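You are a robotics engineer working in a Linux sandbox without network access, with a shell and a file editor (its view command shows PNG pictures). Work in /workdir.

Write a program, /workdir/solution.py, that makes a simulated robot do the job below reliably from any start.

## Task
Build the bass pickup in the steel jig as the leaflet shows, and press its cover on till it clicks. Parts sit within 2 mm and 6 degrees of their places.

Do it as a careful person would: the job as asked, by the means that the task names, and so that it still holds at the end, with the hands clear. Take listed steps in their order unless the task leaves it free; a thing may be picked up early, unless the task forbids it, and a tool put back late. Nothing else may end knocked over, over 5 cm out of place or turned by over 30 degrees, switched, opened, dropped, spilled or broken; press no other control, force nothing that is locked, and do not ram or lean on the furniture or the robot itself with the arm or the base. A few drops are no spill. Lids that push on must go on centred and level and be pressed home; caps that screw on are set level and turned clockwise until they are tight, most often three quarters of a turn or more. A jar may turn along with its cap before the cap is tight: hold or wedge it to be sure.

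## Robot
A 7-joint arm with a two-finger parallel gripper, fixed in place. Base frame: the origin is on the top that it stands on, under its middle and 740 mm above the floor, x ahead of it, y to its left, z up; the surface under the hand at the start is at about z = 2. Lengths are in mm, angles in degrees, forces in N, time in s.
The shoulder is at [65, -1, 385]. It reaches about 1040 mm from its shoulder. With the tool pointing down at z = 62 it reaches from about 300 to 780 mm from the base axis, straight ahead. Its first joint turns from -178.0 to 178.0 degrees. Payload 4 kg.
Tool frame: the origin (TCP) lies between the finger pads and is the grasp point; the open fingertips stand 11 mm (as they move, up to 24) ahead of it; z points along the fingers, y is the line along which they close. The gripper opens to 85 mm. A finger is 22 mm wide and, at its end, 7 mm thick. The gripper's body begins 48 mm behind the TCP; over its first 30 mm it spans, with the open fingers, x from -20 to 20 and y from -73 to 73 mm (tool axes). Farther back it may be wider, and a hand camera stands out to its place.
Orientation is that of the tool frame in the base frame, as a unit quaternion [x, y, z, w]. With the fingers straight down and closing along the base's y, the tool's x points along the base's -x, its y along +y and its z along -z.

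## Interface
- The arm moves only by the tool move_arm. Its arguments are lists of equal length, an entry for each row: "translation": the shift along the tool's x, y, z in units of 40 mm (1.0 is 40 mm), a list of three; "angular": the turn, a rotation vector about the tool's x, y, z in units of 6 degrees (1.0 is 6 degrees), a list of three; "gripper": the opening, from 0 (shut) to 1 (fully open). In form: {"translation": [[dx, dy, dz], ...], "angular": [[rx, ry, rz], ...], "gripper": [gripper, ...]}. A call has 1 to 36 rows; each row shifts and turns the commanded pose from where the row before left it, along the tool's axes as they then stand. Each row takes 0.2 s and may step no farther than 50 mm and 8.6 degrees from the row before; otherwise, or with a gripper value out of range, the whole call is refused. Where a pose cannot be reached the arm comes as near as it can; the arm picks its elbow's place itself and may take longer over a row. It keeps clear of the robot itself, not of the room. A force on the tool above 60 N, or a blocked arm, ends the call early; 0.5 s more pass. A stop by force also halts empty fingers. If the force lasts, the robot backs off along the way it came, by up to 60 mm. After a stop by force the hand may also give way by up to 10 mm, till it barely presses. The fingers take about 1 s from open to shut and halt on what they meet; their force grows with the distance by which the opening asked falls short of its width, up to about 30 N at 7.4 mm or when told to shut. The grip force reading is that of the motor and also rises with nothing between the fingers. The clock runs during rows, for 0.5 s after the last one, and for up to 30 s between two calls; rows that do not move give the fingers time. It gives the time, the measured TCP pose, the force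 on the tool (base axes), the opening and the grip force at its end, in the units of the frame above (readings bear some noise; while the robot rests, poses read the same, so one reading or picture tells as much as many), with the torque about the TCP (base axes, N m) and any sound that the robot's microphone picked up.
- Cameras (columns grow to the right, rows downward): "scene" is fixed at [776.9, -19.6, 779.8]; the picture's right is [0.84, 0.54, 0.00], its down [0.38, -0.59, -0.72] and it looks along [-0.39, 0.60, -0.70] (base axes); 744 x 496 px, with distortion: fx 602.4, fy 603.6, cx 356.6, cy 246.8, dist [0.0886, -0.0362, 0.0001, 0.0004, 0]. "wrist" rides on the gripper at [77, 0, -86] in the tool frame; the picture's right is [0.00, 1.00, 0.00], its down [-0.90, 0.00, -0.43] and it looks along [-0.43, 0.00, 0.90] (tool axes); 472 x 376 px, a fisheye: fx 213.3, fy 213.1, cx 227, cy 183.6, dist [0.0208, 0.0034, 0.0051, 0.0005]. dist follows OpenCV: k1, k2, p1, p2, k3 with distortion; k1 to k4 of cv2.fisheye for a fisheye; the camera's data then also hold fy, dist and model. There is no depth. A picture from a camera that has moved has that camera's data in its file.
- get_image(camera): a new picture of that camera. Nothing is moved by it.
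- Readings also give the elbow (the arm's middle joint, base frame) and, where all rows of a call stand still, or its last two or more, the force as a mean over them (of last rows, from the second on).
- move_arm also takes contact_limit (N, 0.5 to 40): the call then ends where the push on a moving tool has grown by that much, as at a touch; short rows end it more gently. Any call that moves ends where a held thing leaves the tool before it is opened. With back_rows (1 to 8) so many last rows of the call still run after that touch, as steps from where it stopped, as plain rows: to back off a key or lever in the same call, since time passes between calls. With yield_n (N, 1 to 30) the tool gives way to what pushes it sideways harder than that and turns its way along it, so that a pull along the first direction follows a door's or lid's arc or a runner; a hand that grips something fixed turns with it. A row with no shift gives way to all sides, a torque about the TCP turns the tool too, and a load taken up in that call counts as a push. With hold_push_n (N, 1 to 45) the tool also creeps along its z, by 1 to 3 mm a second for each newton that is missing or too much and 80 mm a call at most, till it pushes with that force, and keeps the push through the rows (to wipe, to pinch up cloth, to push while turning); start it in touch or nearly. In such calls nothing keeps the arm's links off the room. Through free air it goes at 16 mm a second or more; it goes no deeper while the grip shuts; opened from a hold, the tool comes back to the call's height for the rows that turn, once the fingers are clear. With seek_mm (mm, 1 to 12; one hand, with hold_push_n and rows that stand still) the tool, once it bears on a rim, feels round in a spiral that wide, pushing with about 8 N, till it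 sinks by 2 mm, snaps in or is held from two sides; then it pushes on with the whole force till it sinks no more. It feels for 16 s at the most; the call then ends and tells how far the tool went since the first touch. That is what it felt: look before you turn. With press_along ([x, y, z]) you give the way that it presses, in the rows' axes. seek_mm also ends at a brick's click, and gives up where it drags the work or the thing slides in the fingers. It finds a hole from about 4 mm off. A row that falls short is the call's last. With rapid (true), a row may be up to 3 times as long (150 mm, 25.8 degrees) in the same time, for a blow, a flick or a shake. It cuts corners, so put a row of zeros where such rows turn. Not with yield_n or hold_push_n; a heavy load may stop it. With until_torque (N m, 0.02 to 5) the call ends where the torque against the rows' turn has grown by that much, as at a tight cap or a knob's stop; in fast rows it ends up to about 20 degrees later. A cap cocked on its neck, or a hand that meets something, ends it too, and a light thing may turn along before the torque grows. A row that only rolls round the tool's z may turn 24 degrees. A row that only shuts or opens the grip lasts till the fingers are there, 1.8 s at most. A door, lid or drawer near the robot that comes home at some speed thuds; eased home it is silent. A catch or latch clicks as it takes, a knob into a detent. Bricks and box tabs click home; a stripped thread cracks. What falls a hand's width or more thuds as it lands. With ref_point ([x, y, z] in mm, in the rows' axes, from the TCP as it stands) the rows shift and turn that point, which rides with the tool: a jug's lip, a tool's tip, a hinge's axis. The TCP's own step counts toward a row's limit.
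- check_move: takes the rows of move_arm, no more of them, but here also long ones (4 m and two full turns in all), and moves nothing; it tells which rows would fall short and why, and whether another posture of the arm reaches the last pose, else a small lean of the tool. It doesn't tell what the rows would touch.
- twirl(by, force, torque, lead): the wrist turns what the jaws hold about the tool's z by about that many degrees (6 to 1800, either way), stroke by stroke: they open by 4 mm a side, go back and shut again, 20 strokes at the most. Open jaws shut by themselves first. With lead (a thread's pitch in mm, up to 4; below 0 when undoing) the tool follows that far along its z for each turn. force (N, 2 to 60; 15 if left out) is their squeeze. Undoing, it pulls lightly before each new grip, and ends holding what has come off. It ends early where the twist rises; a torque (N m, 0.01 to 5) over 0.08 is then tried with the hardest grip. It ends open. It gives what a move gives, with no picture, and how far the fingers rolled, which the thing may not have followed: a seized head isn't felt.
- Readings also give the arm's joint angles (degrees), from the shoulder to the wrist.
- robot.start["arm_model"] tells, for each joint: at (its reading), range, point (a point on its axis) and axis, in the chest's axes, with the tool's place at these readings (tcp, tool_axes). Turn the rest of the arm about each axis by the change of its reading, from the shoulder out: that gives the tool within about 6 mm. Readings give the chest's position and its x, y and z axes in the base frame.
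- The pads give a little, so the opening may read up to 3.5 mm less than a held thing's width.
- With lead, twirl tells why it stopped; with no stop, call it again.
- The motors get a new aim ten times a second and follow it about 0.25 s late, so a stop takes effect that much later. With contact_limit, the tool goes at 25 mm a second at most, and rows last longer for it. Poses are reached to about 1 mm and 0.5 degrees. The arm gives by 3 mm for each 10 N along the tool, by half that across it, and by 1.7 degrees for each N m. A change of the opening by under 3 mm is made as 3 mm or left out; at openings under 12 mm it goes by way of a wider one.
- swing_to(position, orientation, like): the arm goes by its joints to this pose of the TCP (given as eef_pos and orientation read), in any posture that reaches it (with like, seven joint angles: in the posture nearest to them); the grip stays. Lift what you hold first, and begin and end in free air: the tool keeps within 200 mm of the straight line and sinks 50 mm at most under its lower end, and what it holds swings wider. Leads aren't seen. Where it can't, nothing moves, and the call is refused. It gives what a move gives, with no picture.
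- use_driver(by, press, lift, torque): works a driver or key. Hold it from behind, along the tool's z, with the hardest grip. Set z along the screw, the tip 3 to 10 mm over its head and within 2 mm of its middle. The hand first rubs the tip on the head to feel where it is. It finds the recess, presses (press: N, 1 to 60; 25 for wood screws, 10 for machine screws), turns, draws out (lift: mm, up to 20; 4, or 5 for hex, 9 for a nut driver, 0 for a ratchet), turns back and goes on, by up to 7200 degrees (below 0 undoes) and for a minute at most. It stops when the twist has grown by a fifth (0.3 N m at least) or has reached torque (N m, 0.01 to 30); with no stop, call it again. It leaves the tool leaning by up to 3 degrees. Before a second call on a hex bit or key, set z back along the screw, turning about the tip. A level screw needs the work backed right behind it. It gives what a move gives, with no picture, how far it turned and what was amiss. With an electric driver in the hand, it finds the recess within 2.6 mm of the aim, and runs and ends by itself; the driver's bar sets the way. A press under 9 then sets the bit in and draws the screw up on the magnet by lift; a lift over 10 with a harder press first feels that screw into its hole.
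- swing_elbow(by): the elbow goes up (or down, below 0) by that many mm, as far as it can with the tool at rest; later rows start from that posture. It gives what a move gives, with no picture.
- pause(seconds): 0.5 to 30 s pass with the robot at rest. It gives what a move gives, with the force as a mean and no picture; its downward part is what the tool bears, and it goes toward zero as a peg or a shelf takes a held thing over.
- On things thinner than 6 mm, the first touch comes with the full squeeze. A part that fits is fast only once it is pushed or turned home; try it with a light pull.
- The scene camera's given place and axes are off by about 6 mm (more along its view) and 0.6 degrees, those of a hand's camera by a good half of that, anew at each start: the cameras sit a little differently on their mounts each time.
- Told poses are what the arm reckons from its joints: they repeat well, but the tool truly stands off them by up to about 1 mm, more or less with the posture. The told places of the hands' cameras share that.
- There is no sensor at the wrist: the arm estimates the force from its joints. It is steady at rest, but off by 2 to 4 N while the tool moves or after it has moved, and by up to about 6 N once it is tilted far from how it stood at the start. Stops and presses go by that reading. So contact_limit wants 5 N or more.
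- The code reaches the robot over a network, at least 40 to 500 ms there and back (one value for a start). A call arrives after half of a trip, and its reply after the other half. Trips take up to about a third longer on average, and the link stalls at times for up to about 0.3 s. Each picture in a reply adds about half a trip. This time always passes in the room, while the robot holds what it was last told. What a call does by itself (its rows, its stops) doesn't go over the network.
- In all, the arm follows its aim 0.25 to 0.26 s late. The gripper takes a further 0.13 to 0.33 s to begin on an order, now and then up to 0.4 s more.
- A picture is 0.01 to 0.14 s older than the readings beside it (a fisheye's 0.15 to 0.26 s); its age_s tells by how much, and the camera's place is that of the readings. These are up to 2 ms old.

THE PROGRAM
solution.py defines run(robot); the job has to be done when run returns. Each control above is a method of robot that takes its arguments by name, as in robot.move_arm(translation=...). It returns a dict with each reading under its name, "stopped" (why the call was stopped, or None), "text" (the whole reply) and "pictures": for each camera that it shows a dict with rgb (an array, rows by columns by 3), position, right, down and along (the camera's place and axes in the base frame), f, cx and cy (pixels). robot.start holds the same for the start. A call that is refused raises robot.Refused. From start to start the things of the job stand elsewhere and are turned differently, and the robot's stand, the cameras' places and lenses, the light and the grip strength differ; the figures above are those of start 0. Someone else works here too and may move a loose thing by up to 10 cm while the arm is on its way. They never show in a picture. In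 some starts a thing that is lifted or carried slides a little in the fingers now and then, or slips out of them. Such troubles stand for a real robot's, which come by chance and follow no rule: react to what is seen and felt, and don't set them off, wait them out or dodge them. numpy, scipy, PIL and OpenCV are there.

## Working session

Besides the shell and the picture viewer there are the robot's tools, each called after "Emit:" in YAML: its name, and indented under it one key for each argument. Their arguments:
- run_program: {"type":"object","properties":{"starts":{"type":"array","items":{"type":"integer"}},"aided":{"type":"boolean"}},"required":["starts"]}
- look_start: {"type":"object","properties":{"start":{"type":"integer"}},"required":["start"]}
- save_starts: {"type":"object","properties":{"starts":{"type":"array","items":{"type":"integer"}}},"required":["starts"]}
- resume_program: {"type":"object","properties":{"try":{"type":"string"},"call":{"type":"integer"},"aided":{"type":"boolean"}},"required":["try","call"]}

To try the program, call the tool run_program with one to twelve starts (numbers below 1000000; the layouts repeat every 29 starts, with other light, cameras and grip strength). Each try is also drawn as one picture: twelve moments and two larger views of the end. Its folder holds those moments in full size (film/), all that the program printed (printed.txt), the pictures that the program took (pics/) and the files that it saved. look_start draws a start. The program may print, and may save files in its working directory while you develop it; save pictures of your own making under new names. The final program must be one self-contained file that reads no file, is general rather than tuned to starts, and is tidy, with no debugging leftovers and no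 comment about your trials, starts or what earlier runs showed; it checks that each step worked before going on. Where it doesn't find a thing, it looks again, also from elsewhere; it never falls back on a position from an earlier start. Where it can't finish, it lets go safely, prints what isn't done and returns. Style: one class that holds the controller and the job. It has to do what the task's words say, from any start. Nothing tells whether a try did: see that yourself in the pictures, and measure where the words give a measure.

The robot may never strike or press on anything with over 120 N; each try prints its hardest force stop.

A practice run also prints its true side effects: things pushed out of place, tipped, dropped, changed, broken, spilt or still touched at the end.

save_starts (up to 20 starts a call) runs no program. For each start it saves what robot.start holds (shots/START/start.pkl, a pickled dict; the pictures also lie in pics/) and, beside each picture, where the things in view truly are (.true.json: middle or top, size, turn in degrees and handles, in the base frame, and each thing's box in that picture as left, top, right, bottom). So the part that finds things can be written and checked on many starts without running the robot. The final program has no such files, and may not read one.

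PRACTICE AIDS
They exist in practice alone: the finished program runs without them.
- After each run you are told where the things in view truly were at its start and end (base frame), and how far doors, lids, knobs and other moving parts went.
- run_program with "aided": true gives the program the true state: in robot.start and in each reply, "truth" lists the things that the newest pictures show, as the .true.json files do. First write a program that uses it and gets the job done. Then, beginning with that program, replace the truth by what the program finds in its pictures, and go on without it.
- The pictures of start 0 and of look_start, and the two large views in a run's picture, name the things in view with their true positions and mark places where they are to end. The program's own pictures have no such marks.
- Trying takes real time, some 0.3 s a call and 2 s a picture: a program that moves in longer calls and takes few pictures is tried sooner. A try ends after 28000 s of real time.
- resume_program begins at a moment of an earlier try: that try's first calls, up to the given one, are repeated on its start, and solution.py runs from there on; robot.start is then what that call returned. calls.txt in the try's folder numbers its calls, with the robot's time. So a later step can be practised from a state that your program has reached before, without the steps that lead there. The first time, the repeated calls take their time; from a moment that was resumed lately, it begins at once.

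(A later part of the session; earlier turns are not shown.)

Emit:
run_program:
  starts: [29,30,50,52,44,55]
  aided: true

```text
start 29: the program ran to its end; ended at 42 s after 29 calls; force stops 0; side effects: none; picture: runs/008_start29/film.png
truly, at the start (base frame, mm): pickup jig middle [365.0, 486.0, 23.0], turned 146.0 degrees; bar magnet middle [245.0, 315.0, 21.0], turned 90.0 degrees; base plate middle [233.0, 480.0, 24.0], turned 90.0 degrees; wound coil middle [436.0, 701.0, 16.0], turned 17.0 degrees; wound coil middle [323.0, 625.0, 17.0], turned 89.0 degrees; pole piece middle [305.0, 340.0, 20.0], turned 25.0 degrees; pole piece middle [182.0, 336.0, 12.0], turned 28.0 degrees; pole piece middle [334.0, 381.0, 20.0], turned -100.0 degrees; pole piece middle [455.0, 323.0, 12.0], turned -50.0 degrees; pole piece middle [232.0, 389.0, 20.0], turned 140.0 degrees; pole piece middle [206.0, 226.0, 7.0], turned -178.0 degrees; pole piece middle [176.0, 522.0, 12.0], turned 165.0 degrees; pole piece middle [454.0, 251.0, 12.0], turned 80.0 degrees; bass pickup cover middle [175.0, 644.0, 15.0], turned -57.0 degrees; blue job board middle [315.0, 480.0, 10.0], turned 90.0 degrees; polish bottle middle [380.0, 180.0, 52.0], turned 90.0 degrees
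truly, at the end (base frame, mm): pickup jig middle [365.0, 486.0, 23.0], turned 146.0 degrees; bar magnet middle [245.0, 315.0, 21.0], turned 90.0 degrees; base plate middle [233.0, 480.0, 24.0], turned 90.0 degrees; wound coil middle [436.0, 701.0, 16.0], turned 17.0 degrees; wound coil middle [323.0, 625.0, 17.0], turned 89.0 degrees; pole piece middle [305.0, 340.0, 20.0], turned 25.0 degrees; pole piece middle [182.0, 336.0, 12.0], turned 28.0 degrees; pole piece middle [334.0, 381.0, 20.0], turned -100.0 degrees; pole piece middle [455.0, 323.0, 12.0], turned -50.0 degrees; pole piece middle [232.0, 389.0, 20.0], turned 140.0 degrees; pole piece middle [206.0, 226.0, 7.0], turned -178.0 degrees; pole piece middle [176.0, 522.0, 12.0], turned 165.0 degrees; pole piece middle [454.0, 251.0, 12.0], turned 80.0 degrees; bass pickup cover middle [175.0, 644.0, 15.0], turned -57.0 degrees; blue job board middle [315.0, 480.0, 10.0], turned 90.0 degrees; polish bottle middle [380.0, 180.0, 52.0], turned 90.0 degrees
go [380. 213. 267.] [-0.1 -0.1 -0.5  0.2  0.1  0.2] [45.1, 20.3, 15.4, 110.5, -7.1, 50.2, 63.7] 3.1 None
go [380. 213. 174.] [ 0.2  0.   0.1  0.2 -0.   0.1] [41.7, 30.7, 11.4, 116.7, -10.7, 33.7, 67.0] 4.6 None
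go [250. 293. 174.] [ 0.3  0.1  0.1 -0.1 -0.1  0.1] [67.0, 27.8, 13.3, 123.3, -12.1, 30.1, 45.3] 6.8 None
go [380. 373. 174.] [-0.1  0.2  0.4  0.  -0.2  0.2] [58.0, 40.4, 13.7, 95.7, -12.4, 45.6, 51.1] 9.0 None
go [250. 453. 174.] [-0.2 -0.4  0.  -0.1 -0.1  0.2] [76.5, 40.3, 14.7, 95.7, -13.1, 45.7, 33.9] 11.2 None
go [380. 533. 174.] [-0.1  0.2  0.1  0.1 -0.1  0.2] [65.6, 55.0, 14.9, 63.1, -13.5, 63.6, 39.1] 13.3 None
go [250. 613. 174.] [ 0.2 -0.4  0.5  0.2 -0.  -0.2] [78.4, 57.7, 14.1, 56.9, -13.0, 66.8, 24.5] 15.7 None
go [215. 510.  75.] [ 0.4  0.4  0.5  0.1 -0.1 -0.2] [97.6, 61.0, 44.0, 89.6, -51.3, 51.1, -94.2] 20.7 None
go [202. 491.  75.] [-0.2 -0.3 -0.1 -0.2  0.   0. ] [108.4, 61.9, 40.9, 89.9, -23.5, 43.7, -86.1] 23.7 None
go [202. 465.  75.] [-0.  -0.2 -0.5 -0.1  0.1 -0.1] [73.7, 53.7, 8.4, 90.5, -19.1, 45.2, -28.4] 26.5 None
go [221. 447.  75.] [ 0.1  0.2 -0.2 -0.1 -0.2 -0.2] [70.8, 49.6, 1.1, 100.7, -1.5, 29.9, 1.7] 29.1 None
go [247. 450.  75.] [ 0.7  0.8 -0.3 -0.1  0.   0. ] [38.9, 52.9, -26.3, 110.4, 18.7, 10.2, 43.4] 31.6 None
go [265. 468.  75.] [-0.6  0.3 -0.3 -0.1  0.1  0.2] [62.6, 54.1, -15.7, 92.8, 36.3, 40.3, 58.8] 34.4 None
go [266. 492.  75.] [-0.3 -0.2  0.  -0.1 -0.1  0. ] [48.4, 59.6, -33.4, 87.4, 41.6, 45.7, 101.6] 36.8 None
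go [221. 447.  75.] [ 0.1 -0.3 -0.5  0.1 -0.1  0.2] [68.9, 49.6, -1.6, 100.7, 2.2, 29.8, -1.8] 41.4 None

start 30: the program ran to its end; ended at 41 s after 29 calls; force stops 0; side effects: none; picture: runs/008_start30/film.png
truly, at the start (base frame, mm): pickup jig middle [345.0, 480.0, 23.0], turned 90.0 degrees; bar magnet middle [245.0, 315.0, 21.0], turned 90.0 degrees; base plate middle [233.0, 480.0, 24.0], turned 90.0 degrees; wound coil middle [438.0, 659.0, 16.0], turned 46.0 degrees; wound coil middle [444.0, 438.0, 14.0], turned 68.0 degrees; pole piece middle [254.0, 385.0, 20.0], turned -66.0 degrees; pole piece middle [455.0, 281.0, 12.0], turned 13.0 degrees; pole piece middle [445.0, 317.0, 7.0], turned 90.0 degrees; pole piece middle [292.0, 330.0, 20.0], turned -1.0 degrees; pole piece middle [314.0, 599.0, 20.0], turned -79.0 degrees; pole piece middle [300.0, 626.0, 20.0], turned -150.0 degrees; pole piece middle [392.0, 284.0, 20.0], turned -9.0 degrees; pole piece middle [355.0, 224.0, 12.0], turned 62.0 degrees; bass pickup cover middle [193.0, 614.0, 17.0], turned 139.0 degrees; blue job board middle [315.0, 480.0, 10.0], turned 90.0 degrees; polish bottle middle [380.0, 180.0, 52.0], turned 90.0 degrees
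truly, at the end (base frame, mm): pickup jig middle [345.0, 480.0, 23.0], turned 90.0 degrees; bar magnet middle [245.0, 315.0, 21.0], turned 90.0 degrees; base plate middle [233.0, 480.0, 24.0], turned 90.0 degrees; wound coil middle [438.0, 659.0, 16.0], turned 46.0 degrees; wound coil middle [444.0, 438.0, 14.0], turned 68.0 degrees; pole piece middle [254.0, 385.0, 20.0], turned -66.0 degrees; pole piece middle [455.0, 281.0, 12.0], turned 13.0 degrees; pole piece middle [445.0, 317.0, 7.0], turned 90.0 degrees; pole piece middle [292.0, 330.0, 20.0], turned -1.0 degrees; pole piece middle [314.0, 599.0, 20.0], turned -79.0 degrees; pole piece middle [300.0, 626.0, 20.0], turned -150.0 degrees; pole piece middle [392.0, 284.0, 20.0], turned -9.0 degrees; pole piece middle [355.0, 224.0, 12.0], turned 62.0 degrees; bass pickup cover middle [193.0, 614.0, 17.0], turned 139.0 degrees; blue job board middle [315.0, 480.0, 10.0], turned 90.0 degrees; polish bottle middle [380.0, 180.0, 52.0], turned 90.0 degrees
go [380. 213. 222.] [ 0.2 -0.1  0.9  0.2  0.2 -0. ] [52.2, 26.0, 25.6, 114.4, -16.5, 43.1, 73.4] 3.0 None
go [380. 213. 174.] [ 0.2  0.5  0.4 -0.1 -0.1 -0.1] [49.5, 31.5, 22.0, 117.2, -19.9, 34.8, 76.2] 4.4 None
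go [250. 293. 174.] [-0.4 -0.3  0.3 -0.2 -0.1 -0.1] [75.0, 28.8, 24.1, 123.8, -21.8, 31.4, 55.4] 6.4 None
go [380. 373. 174.] [-0.5  0.8  1.1 -0.1 -0.1 -0.1] [64.3, 41.5, 24.0, 96.0, -21.5, 47.1, 59.2] 8.5 None
go [250. 453. 174.] [-0.3 -0.   0.3 -0.1 -0.1 -0.1] [82.8, 41.5, 24.8, 96.1, -22.0, 47.3, 41.7] 10.6 None
go [380. 533. 174.] [ 0.1  0.1  0.5 -0.1 -0.1 -0.1] [69.8, 55.9, 24.4, 63.6, -22.1, 64.9, 44.3] 12.7 None
go [250. 613. 174.] [-0.2 -0.1  0.4  0.1  0.2 -0.1] [82.8, 58.5, 25.1, 57.6, -23.1, 68.1, 30.0] 15.3 None
go [215. 510.  75.] [-0.   0.3  0.3  0.3 -0.  -0.1] [101.0, 64.0, 51.1, 89.7, -57.7, 55.7, -90.5] 20.1 None
go [202. 491.  75.] [ 0.2  0.3  0.1 -0.1  0.1 -0.2] [109.1, 62.3, 42.1, 90.3, -25.0, 43.6, -84.6] 23.1 None
go [202. 465.  75.] [ 0.1 -0.1  0.3  0.2  0.1 -0. ] [74.3, 53.8, 9.7, 90.8, -21.0, 45.1, -26.8] 25.8 None
go [221. 447.  75.] [ 0.1  0.4  0.3  0.1  0.1 -0.2] [71.2, 49.5, 2.1, 101.1, -3.5, 29.4, 3.6] 28.3 None
go [247. 450.  75.] [-0.7  1.1 -0.4 -0.2 -0.  -0.3] [39.2, 52.8, -25.8, 110.6, 16.8, 9.9, 45.5] 30.8 None
go [265. 468.  75.] [-0.5 -0.   0.5 -0.  -0.  -0. ] [63.4, 54.0, -14.4, 92.9, 35.1, 39.8, 59.8] 33.4 None
go [266. 492.  75.] [-0.3 -0.7  1.1  0.1  0.  -0.3] [48.9, 59.6, -32.6, 87.2, 40.6, 45.6, 102.7] 35.7 None
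go [221. 447.  75.] [-0.3  0.8  0.1  0.2  0.1  0.1] [70.0, 49.5, 0.3, 101.1, -1.0, 29.3, 1.0] 40.2 None

start 50: the program ran to its end; ended at 36 s after 29 calls; force stops 0; side effects: none; picture: runs/008_start50/film.png
truly, at the start (base frame, mm): pickup jig middle [345.0, 580.0, 23.0], turned 90.0 degrees; bar magnet middle [245.0, 415.0, 21.0], turned 90.0 degrees; base plate middle [233.0, 580.0, 24.0], turned 90.0 degrees; wound coil middle [442.0, 667.0, 15.0], turned 175.0 degrees; wound coil middle [375.0, 805.0, 17.0], turned 178.0 degrees; pole piece middle [248.0, 349.0, 20.0], turned 179.0 degrees; pole piece middle [295.0, 427.0, 20.0], turned -120.0 degrees; pole piece middle [180.0, 556.0, 12.0], turned 53.0 degrees; pole piece middle [354.0, 473.0, 20.0], turned -112.0 degrees; pole piece middle [420.0, 607.0, 20.0], turned 106.0 degrees; pole piece middle [443.0, 366.0, 12.0], turned -51.0 degrees; pole piece middle [320.0, 461.0, 20.0], turned 38.0 degrees; pole piece middle [269.0, 674.0, 20.0], turned 115.0 degrees; bass pickup cover middle [254.0, 785.0, 18.0], turned 76.0 degrees; leaflet middle [-103.0, 571.0, 133.0], turned 92.0 degrees
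truly, at the end (base frame, mm): pickup jig middle [345.0, 580.0, 23.0], turned 90.0 degrees; bar magnet middle [245.0, 415.0, 21.0], turned 90.0 degrees; base plate middle [233.0, 580.0, 24.0], turned 90.0 degrees; wound coil middle [442.0, 667.0, 15.0], turned 175.0 degrees; wound coil middle [375.0, 805.0, 17.0], turned 178.0 degrees; pole piece middle [248.0, 349.0, 20.0], turned 179.0 degrees; pole piece middle [295.0, 427.0, 20.0], turned -120.0 degrees; pole piece middle [180.0, 556.0, 12.0], turned 53.0 degrees; pole piece middle [354.0, 473.0, 20.0], turned -112.0 degrees; pole piece middle [420.0, 607.0, 20.0], turned 106.0 degrees; pole piece middle [443.0, 366.0, 12.0], turned -51.0 degrees; pole piece middle [320.0, 461.0, 20.0], turned 38.0 degrees; pole piece middle [269.0, 674.0, 20.0], turned 115.0 degrees; bass pickup cover middle [254.0, 785.0, 18.0], turned 76.0 degrees; blue job board middle [315.0, 580.0, 10.0], turned 90.0 degrees; polish bottle middle [380.0, 280.0, 52.0], turned 90.0 degrees
go [380. 313. 286.] [ 0.4  0.  -0.3 -0.2  0.3 -0. ] [54.8, 25.6, 15.2, 97.4, -7.9, 57.7, 53.2] 3.1 None
go [380. 313. 174.] [ 0.1 -0.6  0.3  0.1 -0.1 -0.2] [53.1, 36.1, 13.1, 104.8, -12.0, 40.4, 56.8] 4.7 None
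go [250. 393. 174.] [ 0.5 -0.2 -0.2  0.   0.  -0.2] [73.9, 35.2, 14.2, 106.9, -12.9, 39.4, 38.0] 6.5 None
go [380. 473. 174.] [ 0.3  0.2 -0.1  0.1 -0.1 -0.2] [63.5, 48.7, 14.4, 77.1, -13.1, 55.9, 43.7] 8.3 None
go [250. 553. 174.] [ 0.4 -0.2  0.2  0.   0.  -0.2] [78.0, 50.2, 13.8, 73.6, -12.5, 57.6, 27.8] 10.2 None
go [380. 633. 174.] [ 0.1  0.2 -0.5  0.1 -0.1 -0.2] [65.9, 70.9, 14.4, 26.4, -13.7, 83.6, 30.6] 12.1 None
go [250. 729. 162.] [ 0.5 -0.3 -0.1 -0.3  0.1  0.1] [77.3, 69.3, 12.3, 33.2, -15.1, 68.6, 20.4] 14.0 None
go [214. 609.  75.] [-0.2  0.  -0.1 -0.   0.2  0.1] [93.0, 68.2, 40.5, 64.1, -43.1, 61.9, -108.4] 18.6 None
go [201. 589.  75.] [-0.3 -0.6 -0.4  0.1  0.2  0.1] [105.2, 70.0, 43.1, 66.6, -24.1, 57.3, -88.0] 20.8 None
go [203. 564.  75.] [ 0.3  0.2 -0.5  0.1  0.2  0.1] [79.6, 63.1, 16.3, 66.8, -24.6, 60.9, -28.9] 23.2 None
go [223. 546.  75.] [ 0.2 -0.7 -0.7  0.1  0.1 -0.2] [78.5, 57.3, 9.6, 79.5, -11.9, 44.2, 9.0] 25.3 None
go [249. 551.  75.] [ 0.  -0.3 -0.2 -0.1  0.  -0.1] [50.4, 56.9, -19.9, 91.5, -0.6, 22.3, 58.8] 27.5 None
go [266. 570.  75.] [-0.   0.8 -0.5 -0.   0.   0.4] [70.8, 61.9, -8.9, 69.5, 23.0, 51.6, 73.2] 30.0 None
go [265. 594.  75.] [-0.  -0.7  0.  -0.1  0.1  0.1] [59.8, 66.4, -25.5, 62.7, 28.1, 56.5, 116.2] 32.0 None
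go [223. 546.  75.] [ 0.7 -0.2 -0.7  0.2  0.1  0.2] [76.8, 57.1, 6.6, 79.6, -8.3, 43.5, 6.1] 36.1 None

start 52: the program ran to its end; ended at 39 s after 29 calls; force stops 0; side effects: none; picture: runs/008_start52/film.png
truly, at the start (base frame, mm): pickup jig middle [445.0, 430.0, 23.0], turned 90.0 degrees; bar magnet middle [345.0, 265.0, 21.0], turned 90.0 degrees; base plate middle [333.0, 430.0, 24.0], turned 90.0 degrees; wound coil middle [449.0, 569.0, 17.0], turned 134.0 degrees; wound coil middle [547.0, 485.0, 14.0], turned -14.0 degrees; pole piece middle [414.0, 238.0, 20.0], turned 139.0 degrees; pole piece middle [280.0, 443.0, 12.0], turned -142.0 degrees; pole piece middle [530.0, 345.0, 20.0], turned 116.0 degrees; pole piece middle [388.0, 528.0, 20.0], turned -125.0 degrees; pole piece middle [279.0, 509.0, 12.0], turned -178.0 degrees; pole piece middle [547.0, 258.0, 12.0], turned 58.0 degrees; pole piece middle [358.0, 199.0, 20.0], turned 82.0 degrees; pole piece middle [377.0, 330.0, 20.0], turned -143.0 degrees; bass pickup cover middle [278.0, 593.0, 15.0], turned -99.0 degrees; leaflet middle [4.0, 540.0, 133.0], turned 101.0 degrees
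truly, at the end (base frame, mm): pickup jig middle [445.0, 430.0, 23.0], turned 90.0 degrees; bar magnet middle [345.0, 265.0, 21.0], turned 90.0 degrees; base plate middle [333.0, 430.0, 24.0], turned 90.0 degrees; wound coil middle [449.0, 569.0, 17.0], turned 134.0 degrees; wound coil middle [547.0, 485.0, 14.0], turned -14.0 degrees; pole piece middle [414.0, 238.0, 20.0], turned 139.0 degrees; pole piece middle [280.0, 443.0, 12.0], turned -142.0 degrees; pole piece middle [530.0, 345.0, 20.0], turned 116.0 degrees; pole piece middle [388.0, 528.0, 20.0], turned -125.0 degrees; pole piece middle [279.0, 509.0, 12.0], turned -178.0 degrees; pole piece middle [547.0, 258.0, 12.0], turned 58.0 degrees; pole piece middle [358.0, 199.0, 20.0], turned 82.0 degrees; pole piece middle [377.0, 330.0, 20.0], turned -143.0 degrees; bass pickup cover middle [278.0, 593.0, 15.0], turned -99.0 degrees; blue job board middle [415.0, 430.0, 10.0], turned 90.0 degrees; polish bottle middle [480.0, 130.0, 52.0], turned 90.0 degrees
go [480. 163. 262.] [ 0.3  0.3  0.3  0.  -0.2 -0.1] [36.7, 28.7, 22.6, 98.8, -12.9, 55.1, 81.0] 3.6 None
go [480. 163. 174.] [ 0.7  0.2  0.4  0.  -0.2 -0.2] [35.1, 37.2, 20.6, 104.2, -18.3, 41.9, 85.7] 4.8 None
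go [350. 243. 174.] [ 0.3  0.3 -0.5  0.   0.  -0.1] [55.1, 30.8, 21.1, 118.2, -19.1, 34.2, 69.3] 6.7 None
go [480. 323. 174.] [ 0.2 -0.4  0.4  0.2 -0.  -0.1] [49.9, 44.9, 21.2, 87.4, -19.2, 51.5, 67.9] 8.6 None
go [350. 403. 174.] [ 0.6 -0.4  0.2  0.   0.  -0.1] [67.7, 41.6, 21.7, 94.8, -19.6, 47.3, 52.5] 10.5 None
go [480. 483. 174.] [ 1.1 -0.2 -0.2  0.2 -0.  -0.1] [57.8, 58.1, 21.7, 57.5, -20.0, 67.7, 52.1] 12.4 None
go [350. 563. 174.] [ 0.7 -0.7 -0.1 -0.2 -0.1  0.2] [72.5, 57.2, 22.9, 59.9, -20.6, 66.5, 38.8] 14.8 None
go [322. 463.  75.] [-0.5  0.7 -0.2  0.1 -0.2 -0.2] [88.4, 63.8, 51.1, 89.9, -57.9, 55.6, -90.2] 19.9 None
go [305. 448.  75.] [-0.6  0.1 -0.4  0.1  0.  -0.1] [102.3, 67.3, 54.2, 90.7, -40.1, 48.8, -73.5] 22.3 None
go [299. 422.  75.] [-0.7 -0.3 -0.9 -0.   0.1  0.2] [72.7, 56.1, 28.1, 91.3, -39.1, 51.6, -13.1] 24.9 None
go [314. 400.  75.] [ 0.3 -0.8 -0.3  0.2 -0.  -0.1] [69.6, 50.4, 18.9, 101.6, -27.9, 32.7, 24.4] 27.2 None
go [340. 398.  75.] [ 0.9 -0.  -0.4  0.   0.1 -0.3] [30.6, 51.2, -19.6, 110.9, -13.7, 9.8, 74.2] 29.5 None
go [362. 412.  75.] [ 0.5  0.8 -0.2  0.1 -0.1 -0. ] [62.9, 52.6, 5.1, 93.5, 10.6, 34.9, 79.1] 32.0 None
go [368. 435.  75.] [ 0.2  0.4  0.  -0.1 -0.  -0.1] [45.6, 55.3, -15.4, 88.0, 20.0, 39.4, 117.5] 34.1 None
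go [314. 400.  75.] [ 0.2 -0.2 -0.4  0.   0.2 -0.1] [68.4, 50.1, 16.9, 101.8, -25.1, 31.6, 22.0] 38.4 None

start 44: the program ran to its end; ended at 39 s after 29 calls; force stops 0; side effects: none; picture: runs/008_start44/film.png
truly, at the start (base frame, mm): pickup jig middle [395.0, 530.0, 23.0], turned 90.0 degrees; bar magnet middle [295.0, 365.0, 21.0], turned 90.0 degrees; base plate middle [283.0, 530.0, 24.0], turned 90.0 degrees; wound coil middle [497.0, 631.0, 12.0], turned -89.0 degrees; wound coil middle [369.0, 653.0, 17.0], turned -12.0 degrees; pole piece middle [474.0, 513.0, 20.0], turned -164.0 degrees; pole piece middle [336.0, 516.0, 20.0], turned -26.0 degrees; pole piece middle [419.0, 415.0, 20.0], turned -39.0 degrees; pole piece middle [503.0, 411.0, 12.0], turned 55.0 degrees; pole piece middle [226.0, 447.0, 12.0], turned -37.0 degrees; pole piece middle [354.0, 272.0, 12.0], turned -107.0 degrees; pole piece middle [316.0, 452.0, 20.0], turned 9.0 degrees; pole piece middle [307.0, 424.0, 20.0], turned -104.0 degrees; bass pickup cover middle [262.0, 690.0, 18.0], turned 159.0 degrees; pick tin middle [422.0, 155.0, 30.0], turned 90.0 degrees; wax jar middle [499.0, 155.0, 25.0], turned 90.0 degrees
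truly, at the end (base frame, mm): pickup jig middle [395.0, 530.0, 23.0], turned 90.0 degrees; bar magnet middle [295.0, 365.0, 21.0], turned 90.0 degrees; base plate middle [283.0, 530.0, 24.0], turned 90.0 degrees; wound coil middle [497.0, 631.0, 12.0], turned -89.0 degrees; wound coil middle [369.0, 653.0, 17.0], turned -12.0 degrees; pole piece middle [474.0, 513.0, 20.0], turned -164.0 degrees; pole piece middle [336.0, 516.0, 20.0], turned -26.0 degrees; pole piece middle [419.0, 415.0, 20.0], turned -39.0 degrees; pole piece middle [503.0, 411.0, 12.0], turned 55.0 degrees; pole piece middle [226.0, 447.0, 12.0], turned -37.0 degrees; pole piece middle [354.0, 272.0, 12.0], turned -107.0 degrees; pole piece middle [316.0, 452.0, 20.0], turned 9.0 degrees; pole piece middle [307.0, 424.0, 20.0], turned -104.0 degrees; bass pickup cover middle [262.0, 690.0, 18.0], turned 159.0 degrees; blue job board middle [365.0, 530.0, 10.0], turned 90.0 degrees; polish bottle middle [430.0, 230.0, 52.0], turned 90.0 degrees
go [430. 263. 298.] [ 0.6 -0.5  0.6  0.1 -0.2  0.2] [13.1, 30.1, -33.9, 93.3, 18.5, 62.6, 37.7] 3.0 None
go [430. 263. 174.] [ 0.8 -0.7  0.5  0.1 -0.2  0.2] [17.3, 40.4, -27.8, 102.1, 25.9, 44.3, 31.5] 4.4 None
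go [300. 343. 174.] [ 0.5 -1.1  0.   0.  -0.3  0.2] [36.9, 36.8, -26.5, 109.2, 24.8, 40.0, 11.7] 6.3 None
go [430. 423. 174.] [ 0.  -0.6  1.4  0.1 -0.2 -0. ] [34.9, 50.7, -26.3, 78.3, 24.2, 56.8, 23.8] 8.2 None
go [300. 503. 174.] [ 0.4 -0.5  0.8  0.  -0.2 -0. ] [50.4, 50.2, -26.3, 79.4, 24.2, 56.2, 7.9] 10.2 None
go [430. 583. 174.] [ 0.3 -0.8  1.   0.1 -0.2 -0. ] [51.2, 68.4, -25.0, 36.1, 23.6, 78.8, 24.1] 12.2 None
go [300. 663. 174.] [ 0.2 -0.7  0.4  0.2 -0.   0.1] [65.2, 71.4, -23.7, 28.2, 22.4, 82.6, 13.7] 14.8 None
go [267. 561.  75.] [-0.3  1.   0.3 -0.1 -0.1 -0.2] [72.9, 60.0, 6.4, 72.3, -7.6, 48.1, -127.3] 20.2 None
go [253. 543.  75.] [-0.8 -0.2 -0.4  0.  -0.   0. ] [85.7, 61.3, 9.9, 73.9, 13.9, 50.8, -112.7] 22.5 None
go [251. 517.  75.] [-0.9 -0.6  0.7  0.1  0.1 -0. ] [55.7, 61.6, -20.1, 74.2, 13.2, 53.7, -53.1] 25.0 None
go [269. 498.  75.] [-0.1 -1.1  0.5  0.1  0.1  0. ] [53.3, 57.7, -24.4, 86.1, 30.7, 42.9, -23.2] 27.3 None
go [295. 500.  75.] [ 0.3 -0.5 -0.   0.   0.1 -0. ] [30.5, 62.1, -41.9, 97.3, 48.2, 25.2, 18.6] 29.6 None
go [315. 517.  75.] [0.6 0.5 0.6 0.3 0.1 0.3] [48.7, 66.6, -41.7, 76.4, 57.5, 61.1, 51.2] 32.0 None
go [316. 540.  75.] [0.6 0.6 0.3 0.1 0.4 0. ] [41.8, 72.4, -53.0, 70.3, 57.5, 64.1, 98.7] 34.1 None
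go [269. 498.  75.] [ 0.2 -0.2  0.6  0.1  0.1  0.4] [51.7, 58.6, -27.3, 85.7, 33.9, 44.2, -25.8] 38.4 None

start 55: the program ran to its end; ended at 36 s after 29 calls; force stops 0; side effects: none; picture: runs/008_start55/film.png
truly, at the start (base frame, mm): pickup jig middle [430.0, 502.0, 23.0], turned -102.0 degrees; bar magnet middle [295.0, 365.0, 21.0], turned 90.0 degrees; base plate middle [283.0, 530.0, 24.0], turned 90.0 degrees; wound coil middle [489.0, 693.0, 15.0], turned -134.0 degrees; wound coil middle [367.0, 720.0, 17.0], turned 152.0 degrees; pole piece middle [348.0, 458.0, 20.0], turned -92.0 degrees; pole piece middle [341.0, 403.0, 20.0], turned 53.0 degrees; pole piece middle [333.0, 604.0, 20.0], turned 122.0 degrees; pole piece middle [253.0, 357.0, 20.0], turned -13.0 degrees; pole piece middle [479.0, 317.0, 20.0], turned 68.0 degrees; pole piece middle [230.0, 569.0, 12.0], turned -136.0 degrees; pole piece middle [346.0, 283.0, 12.0], turned -67.0 degrees; pole piece middle [373.0, 337.0, 20.0], turned -82.0 degrees; bass pickup cover middle [260.0, 723.0, 18.0], turned 141.0 degrees; blue job board middle [365.0, 530.0, 10.0], turned 90.0 degrees; polish bottle middle [430.0, 230.0, 52.0], turned 90.0 degrees
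truly, at the end (base frame, mm): pickup jig middle [430.0, 502.0, 23.0], turned -102.0 degrees; bar magnet middle [295.0, 365.0, 21.0], turned 90.0 degrees; base plate middle [283.0, 530.0, 24.0], turned 90.0 degrees; wound coil middle [489.0, 693.0, 15.0], turned -134.0 degrees; wound coil middle [367.0, 720.0, 17.0], turned 152.0 degrees; pole piece middle [348.0, 458.0, 20.0], turned -92.0 degrees; pole piece middle [341.0, 403.0, 20.0], turned 53.0 degrees; pole piece middle [333.0, 604.0, 20.0], turned 122.0 degrees; pole piece middle [253.0, 357.0, 20.0], turned -13.0 degrees; pole piece middle [479.0, 317.0, 20.0], turned 68.0 degrees; pole piece middle [230.0, 569.0, 12.0], turned -136.0 degrees; pole piece middle [346.0, 283.0, 12.0], turned -67.0 degrees; pole piece middle [373.0, 337.0, 20.0], turned -82.0 degrees; bass pickup cover middle [260.0, 723.0, 18.0], turned 141.0 degrees; blue job board middle [365.0, 530.0, 10.0], turned 90.0 degrees; polish bottle middle [430.0, 230.0, 52.0], turned 90.0 degrees
go [430. 263. 225.] [-0.5  0.1  1.1  0.2  0.1 -0. ] [44.4, 31.8, 13.9, 100.6, -10.0, 49.0, 64.1] 3.0 None
go [430. 263. 174.] [-0.3  0.2  0.8  0.2  0.1 -0.1] [44.6, 37.0, 14.2, 103.4, -13.3, 41.4, 67.1] 4.2 None
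go [300. 343. 174.] [ 0.4 -0.8  0.5  0.   0.  -0.1] [64.6, 33.7, 13.8, 110.6, -12.7, 37.2, 47.2] 6.0 None
go [430. 423. 174.] [ 0.2  0.6  0.7  0.2  0.1 -0.2] [56.3, 47.7, 14.0, 79.4, -12.9, 54.5, 51.0] 7.7 None
go [300. 503. 174.] [ 0.  -0.7  0.5  0.1  0.1 -0.2] [72.8, 47.1, 15.2, 80.9, -13.9, 53.8, 36.1] 9.6 None
go [430. 583. 174.] [-0.3 -0.1  1.2  0.1  0.1 -0.2] [61.3, 66.1, 14.1, 37.8, -13.4, 77.1, 37.6] 11.4 None
go [300. 663. 174.] [-0.3 -0.3  0.9  0.  -0.2 -0.1] [73.0, 69.8, 13.7, 29.1, -12.9, 82.0, 23.7] 13.3 None
go [267. 561.  75.] [-0.   0.4  0.7  0.1 -0.1 -0.2] [88.7, 64.9, 39.5, 73.4, -43.7, 56.6, -104.5] 17.9 None
go [253. 543.  75.] [-0.7  0.   0.1 -0.1 -0.1 -0. ] [101.6, 67.5, 43.4, 74.7, -25.4, 53.1, -85.8] 20.1 None
go [251. 517.  75.] [ 0.2 -0.1 -0.2  0.3  0.1 -0.1] [73.0, 59.8, 14.3, 75.1, -23.6, 55.7, -27.7] 22.4 None
go [269. 498.  75.] [ 0.3  0.1  0.2 -0.1 -0.1  0. ] [71.3, 54.6, 7.4, 86.7, -9.4, 39.3, 7.3] 24.6 None
go [295. 500.  75.] [-0.4 -0.   0.1 -0.3 -0.1 -0. ] [41.6, 55.4, -22.3, 98.0, 4.6, 18.0, 54.9] 26.9 None
go [315. 517.  75.] [-0.3  0.9  0.4  0.2  0.  -0.1] [63.4, 59.1, -10.4, 77.2, 26.0, 47.6, 70.0] 29.2 None
go [316. 540.  75.] [ 0.1 -0.4  0.7 -0.2  0.1  0.1] [51.2, 63.7, -27.6, 71.4, 31.5, 52.1, 112.3] 31.2 None
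go [269. 498.  75.] [ 0.  -0.4  0.6  0.  -0.   0. ] [69.7, 54.5, 4.5, 86.7, -5.8, 39.0, 4.5] 35.3 None
```

```bash
cd /workdir && ls -la . src dev runs && cat src/a_head.py
```

```text
.:
total 56
drwxr-xr-x  9 agent agent  4096 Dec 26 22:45 .
drwxr-xr-x 22 root  root   4096 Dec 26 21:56 ..
drwxr-xr-x  3 agent agent  4096 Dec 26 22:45 dev
drwxr-xr-x  2 agent agent  4096 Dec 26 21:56 pics
drwxr-xr-x 13 agent agent  4096 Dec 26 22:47 runs
drwxr-xr-x 31 agent agent  4096 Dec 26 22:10 shots
-rw-r--r--  1 agent agent 15982 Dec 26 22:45 solution.py
drwxr-xr-x  2 agent agent  4096 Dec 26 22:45 src
drwxr-xr-x  3 agent agent  4096 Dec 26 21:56 start0
drwxr-xr-x  2 agent agent  4096 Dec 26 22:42 tmp

dev:
total 32
drwxr-xr-x 3 agent agent 4096 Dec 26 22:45 .
drwxr-xr-x 9 agent agent 4096 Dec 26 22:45 ..
drwxr-xr-x 2 agent agent 4096 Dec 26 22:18 __pycache__
-rw-r--r-- 1 agent agent 2464 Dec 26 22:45 collect.py
-rw-r--r-- 1 agent agent 3178 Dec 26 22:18 ex.py
-rw-r--r-- 1 agent agent 6304 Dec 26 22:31 shape.py
-rw-r--r-- 1 agent agent 1459 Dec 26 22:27 v0.py

runs:
total 52
drwxr-xr-x 13 agent agent 4096 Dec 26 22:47 .
drwxr-xr-x  9 agent agent 4096 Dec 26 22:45 ..
drwxr-xr-x  3 agent agent 4096 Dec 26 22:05 002_start1
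drwxr-xr-x  4 agent agent 4096 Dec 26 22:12 004_start0
drwxr-xr-x  4 agent agent 4096 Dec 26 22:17 005_start0
drwxr-xr-x  4 agent agent 4096 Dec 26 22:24 006_start0
drwxr-xr-x  4 agent agent 4096 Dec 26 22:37 007_start7
drwxr-xr-x  4 agent agent 4096 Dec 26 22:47 008_start29
drwxr-xr-x  4 agent agent 4096 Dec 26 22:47 008_start30
drwxr-xr-x  4 agent agent 4096 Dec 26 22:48 008_start44
drwxr-xr-x  4 agent agent 4096 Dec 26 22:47 008_start50
drwxr-xr-x  4 agent agent 4096 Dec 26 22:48 008_start52
drwxr-xr-x  4 agent agent 4096 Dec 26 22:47 008_start55

src:
total 28
drwxr-xr-x 2 agent agent 4096 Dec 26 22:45 .
drwxr-xr-x 9 agent agent 4096 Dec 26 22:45 ..
-rw-r--r-- 1 agent agent 2124 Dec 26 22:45 a_head.py
-rw-r--r-- 1 agent agent 7140 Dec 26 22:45 b_shapes.py
-rw-r--r-- 1 agent agent 4243 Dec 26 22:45 c_vision.py
"""Builds the bass pickup in its jig: magnet, base plate, two coils, eight pole pieces, cover.

Lengths are in mm and angles in degrees. Poses are 4x4 matrices. A part's frame lies in the middle
of its body, x along its length and z through its faces (along the axis of a pole piece).
"""
import itertools
from types import SimpleNamespace

import cv2
import numpy as np
from scipy.spatial.transform import Rotation

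UP = np.array([0.0, 0.0, 1.0])
MAT_Z, BOARD_Z = 2.0, 10.0


# ---------------------------------------------------------------- poses

def frame(axes=np.eye(3), place=(0, 0, 0)):
    pose = np.eye(4)
    pose[:3, :3], pose[:3, 3] = axes, place
    return pose


def shift(x=0.0, y=0.0, z=0.0):
    return frame(place=(x, y, z))


def turn(axis, degrees):
    return frame(Rotation.from_euler(axis, degrees, degrees=True).as_matrix())


def twist(step):
    """The pose of a small step: three shifts, then a rotation vector in degrees."""
    return frame(Rotation.from_rotvec(step[3:], degrees=True).as_matrix(), step[:3])


def untwist(pose):
    return np.r_[pose[:3, 3], Rotation.from_matrix(pose[:3, :3]).as_rotvec(degrees=True)]


def inverse(pose):
    return frame(pose[:3, :3].T, -pose[:3, :3].T @ pose[:3, 3])


def carry(pose, points):
    """Points taken through a pose, or through each of a stack of poses."""
    return np.asarray(points, float) @ np.swapaxes(pose[..., :3, :3], -1, -2) + (
        pose[..., None, :3, 3] if pose.ndim > 2 else pose[:3, 3])


def moved(pose, offset):
    return shift(*offset) @ pose


def unit(vectors):
    return vectors / np.maximum(np.linalg.norm(vectors, axis=-1, keepdims=True), 1e-9)


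def tilt(pose):
    """The angle between a pose's z and the vertical, whichever way up it is."""
    return np.degrees(np.arccos(min(abs(pose[2, 2]), 1.0)))


def heading(vector):
    return np.degrees(np.arctan2(vector[1], vector[0]))


def hand_down(bearing):
    """The tool pointing down, with its camera on the side of that bearing."""
    return turn("z", bearing) @ turn("x", 180)


def grid(*axes):
    return np.array(list(itertools.product(*axes)), float)
```

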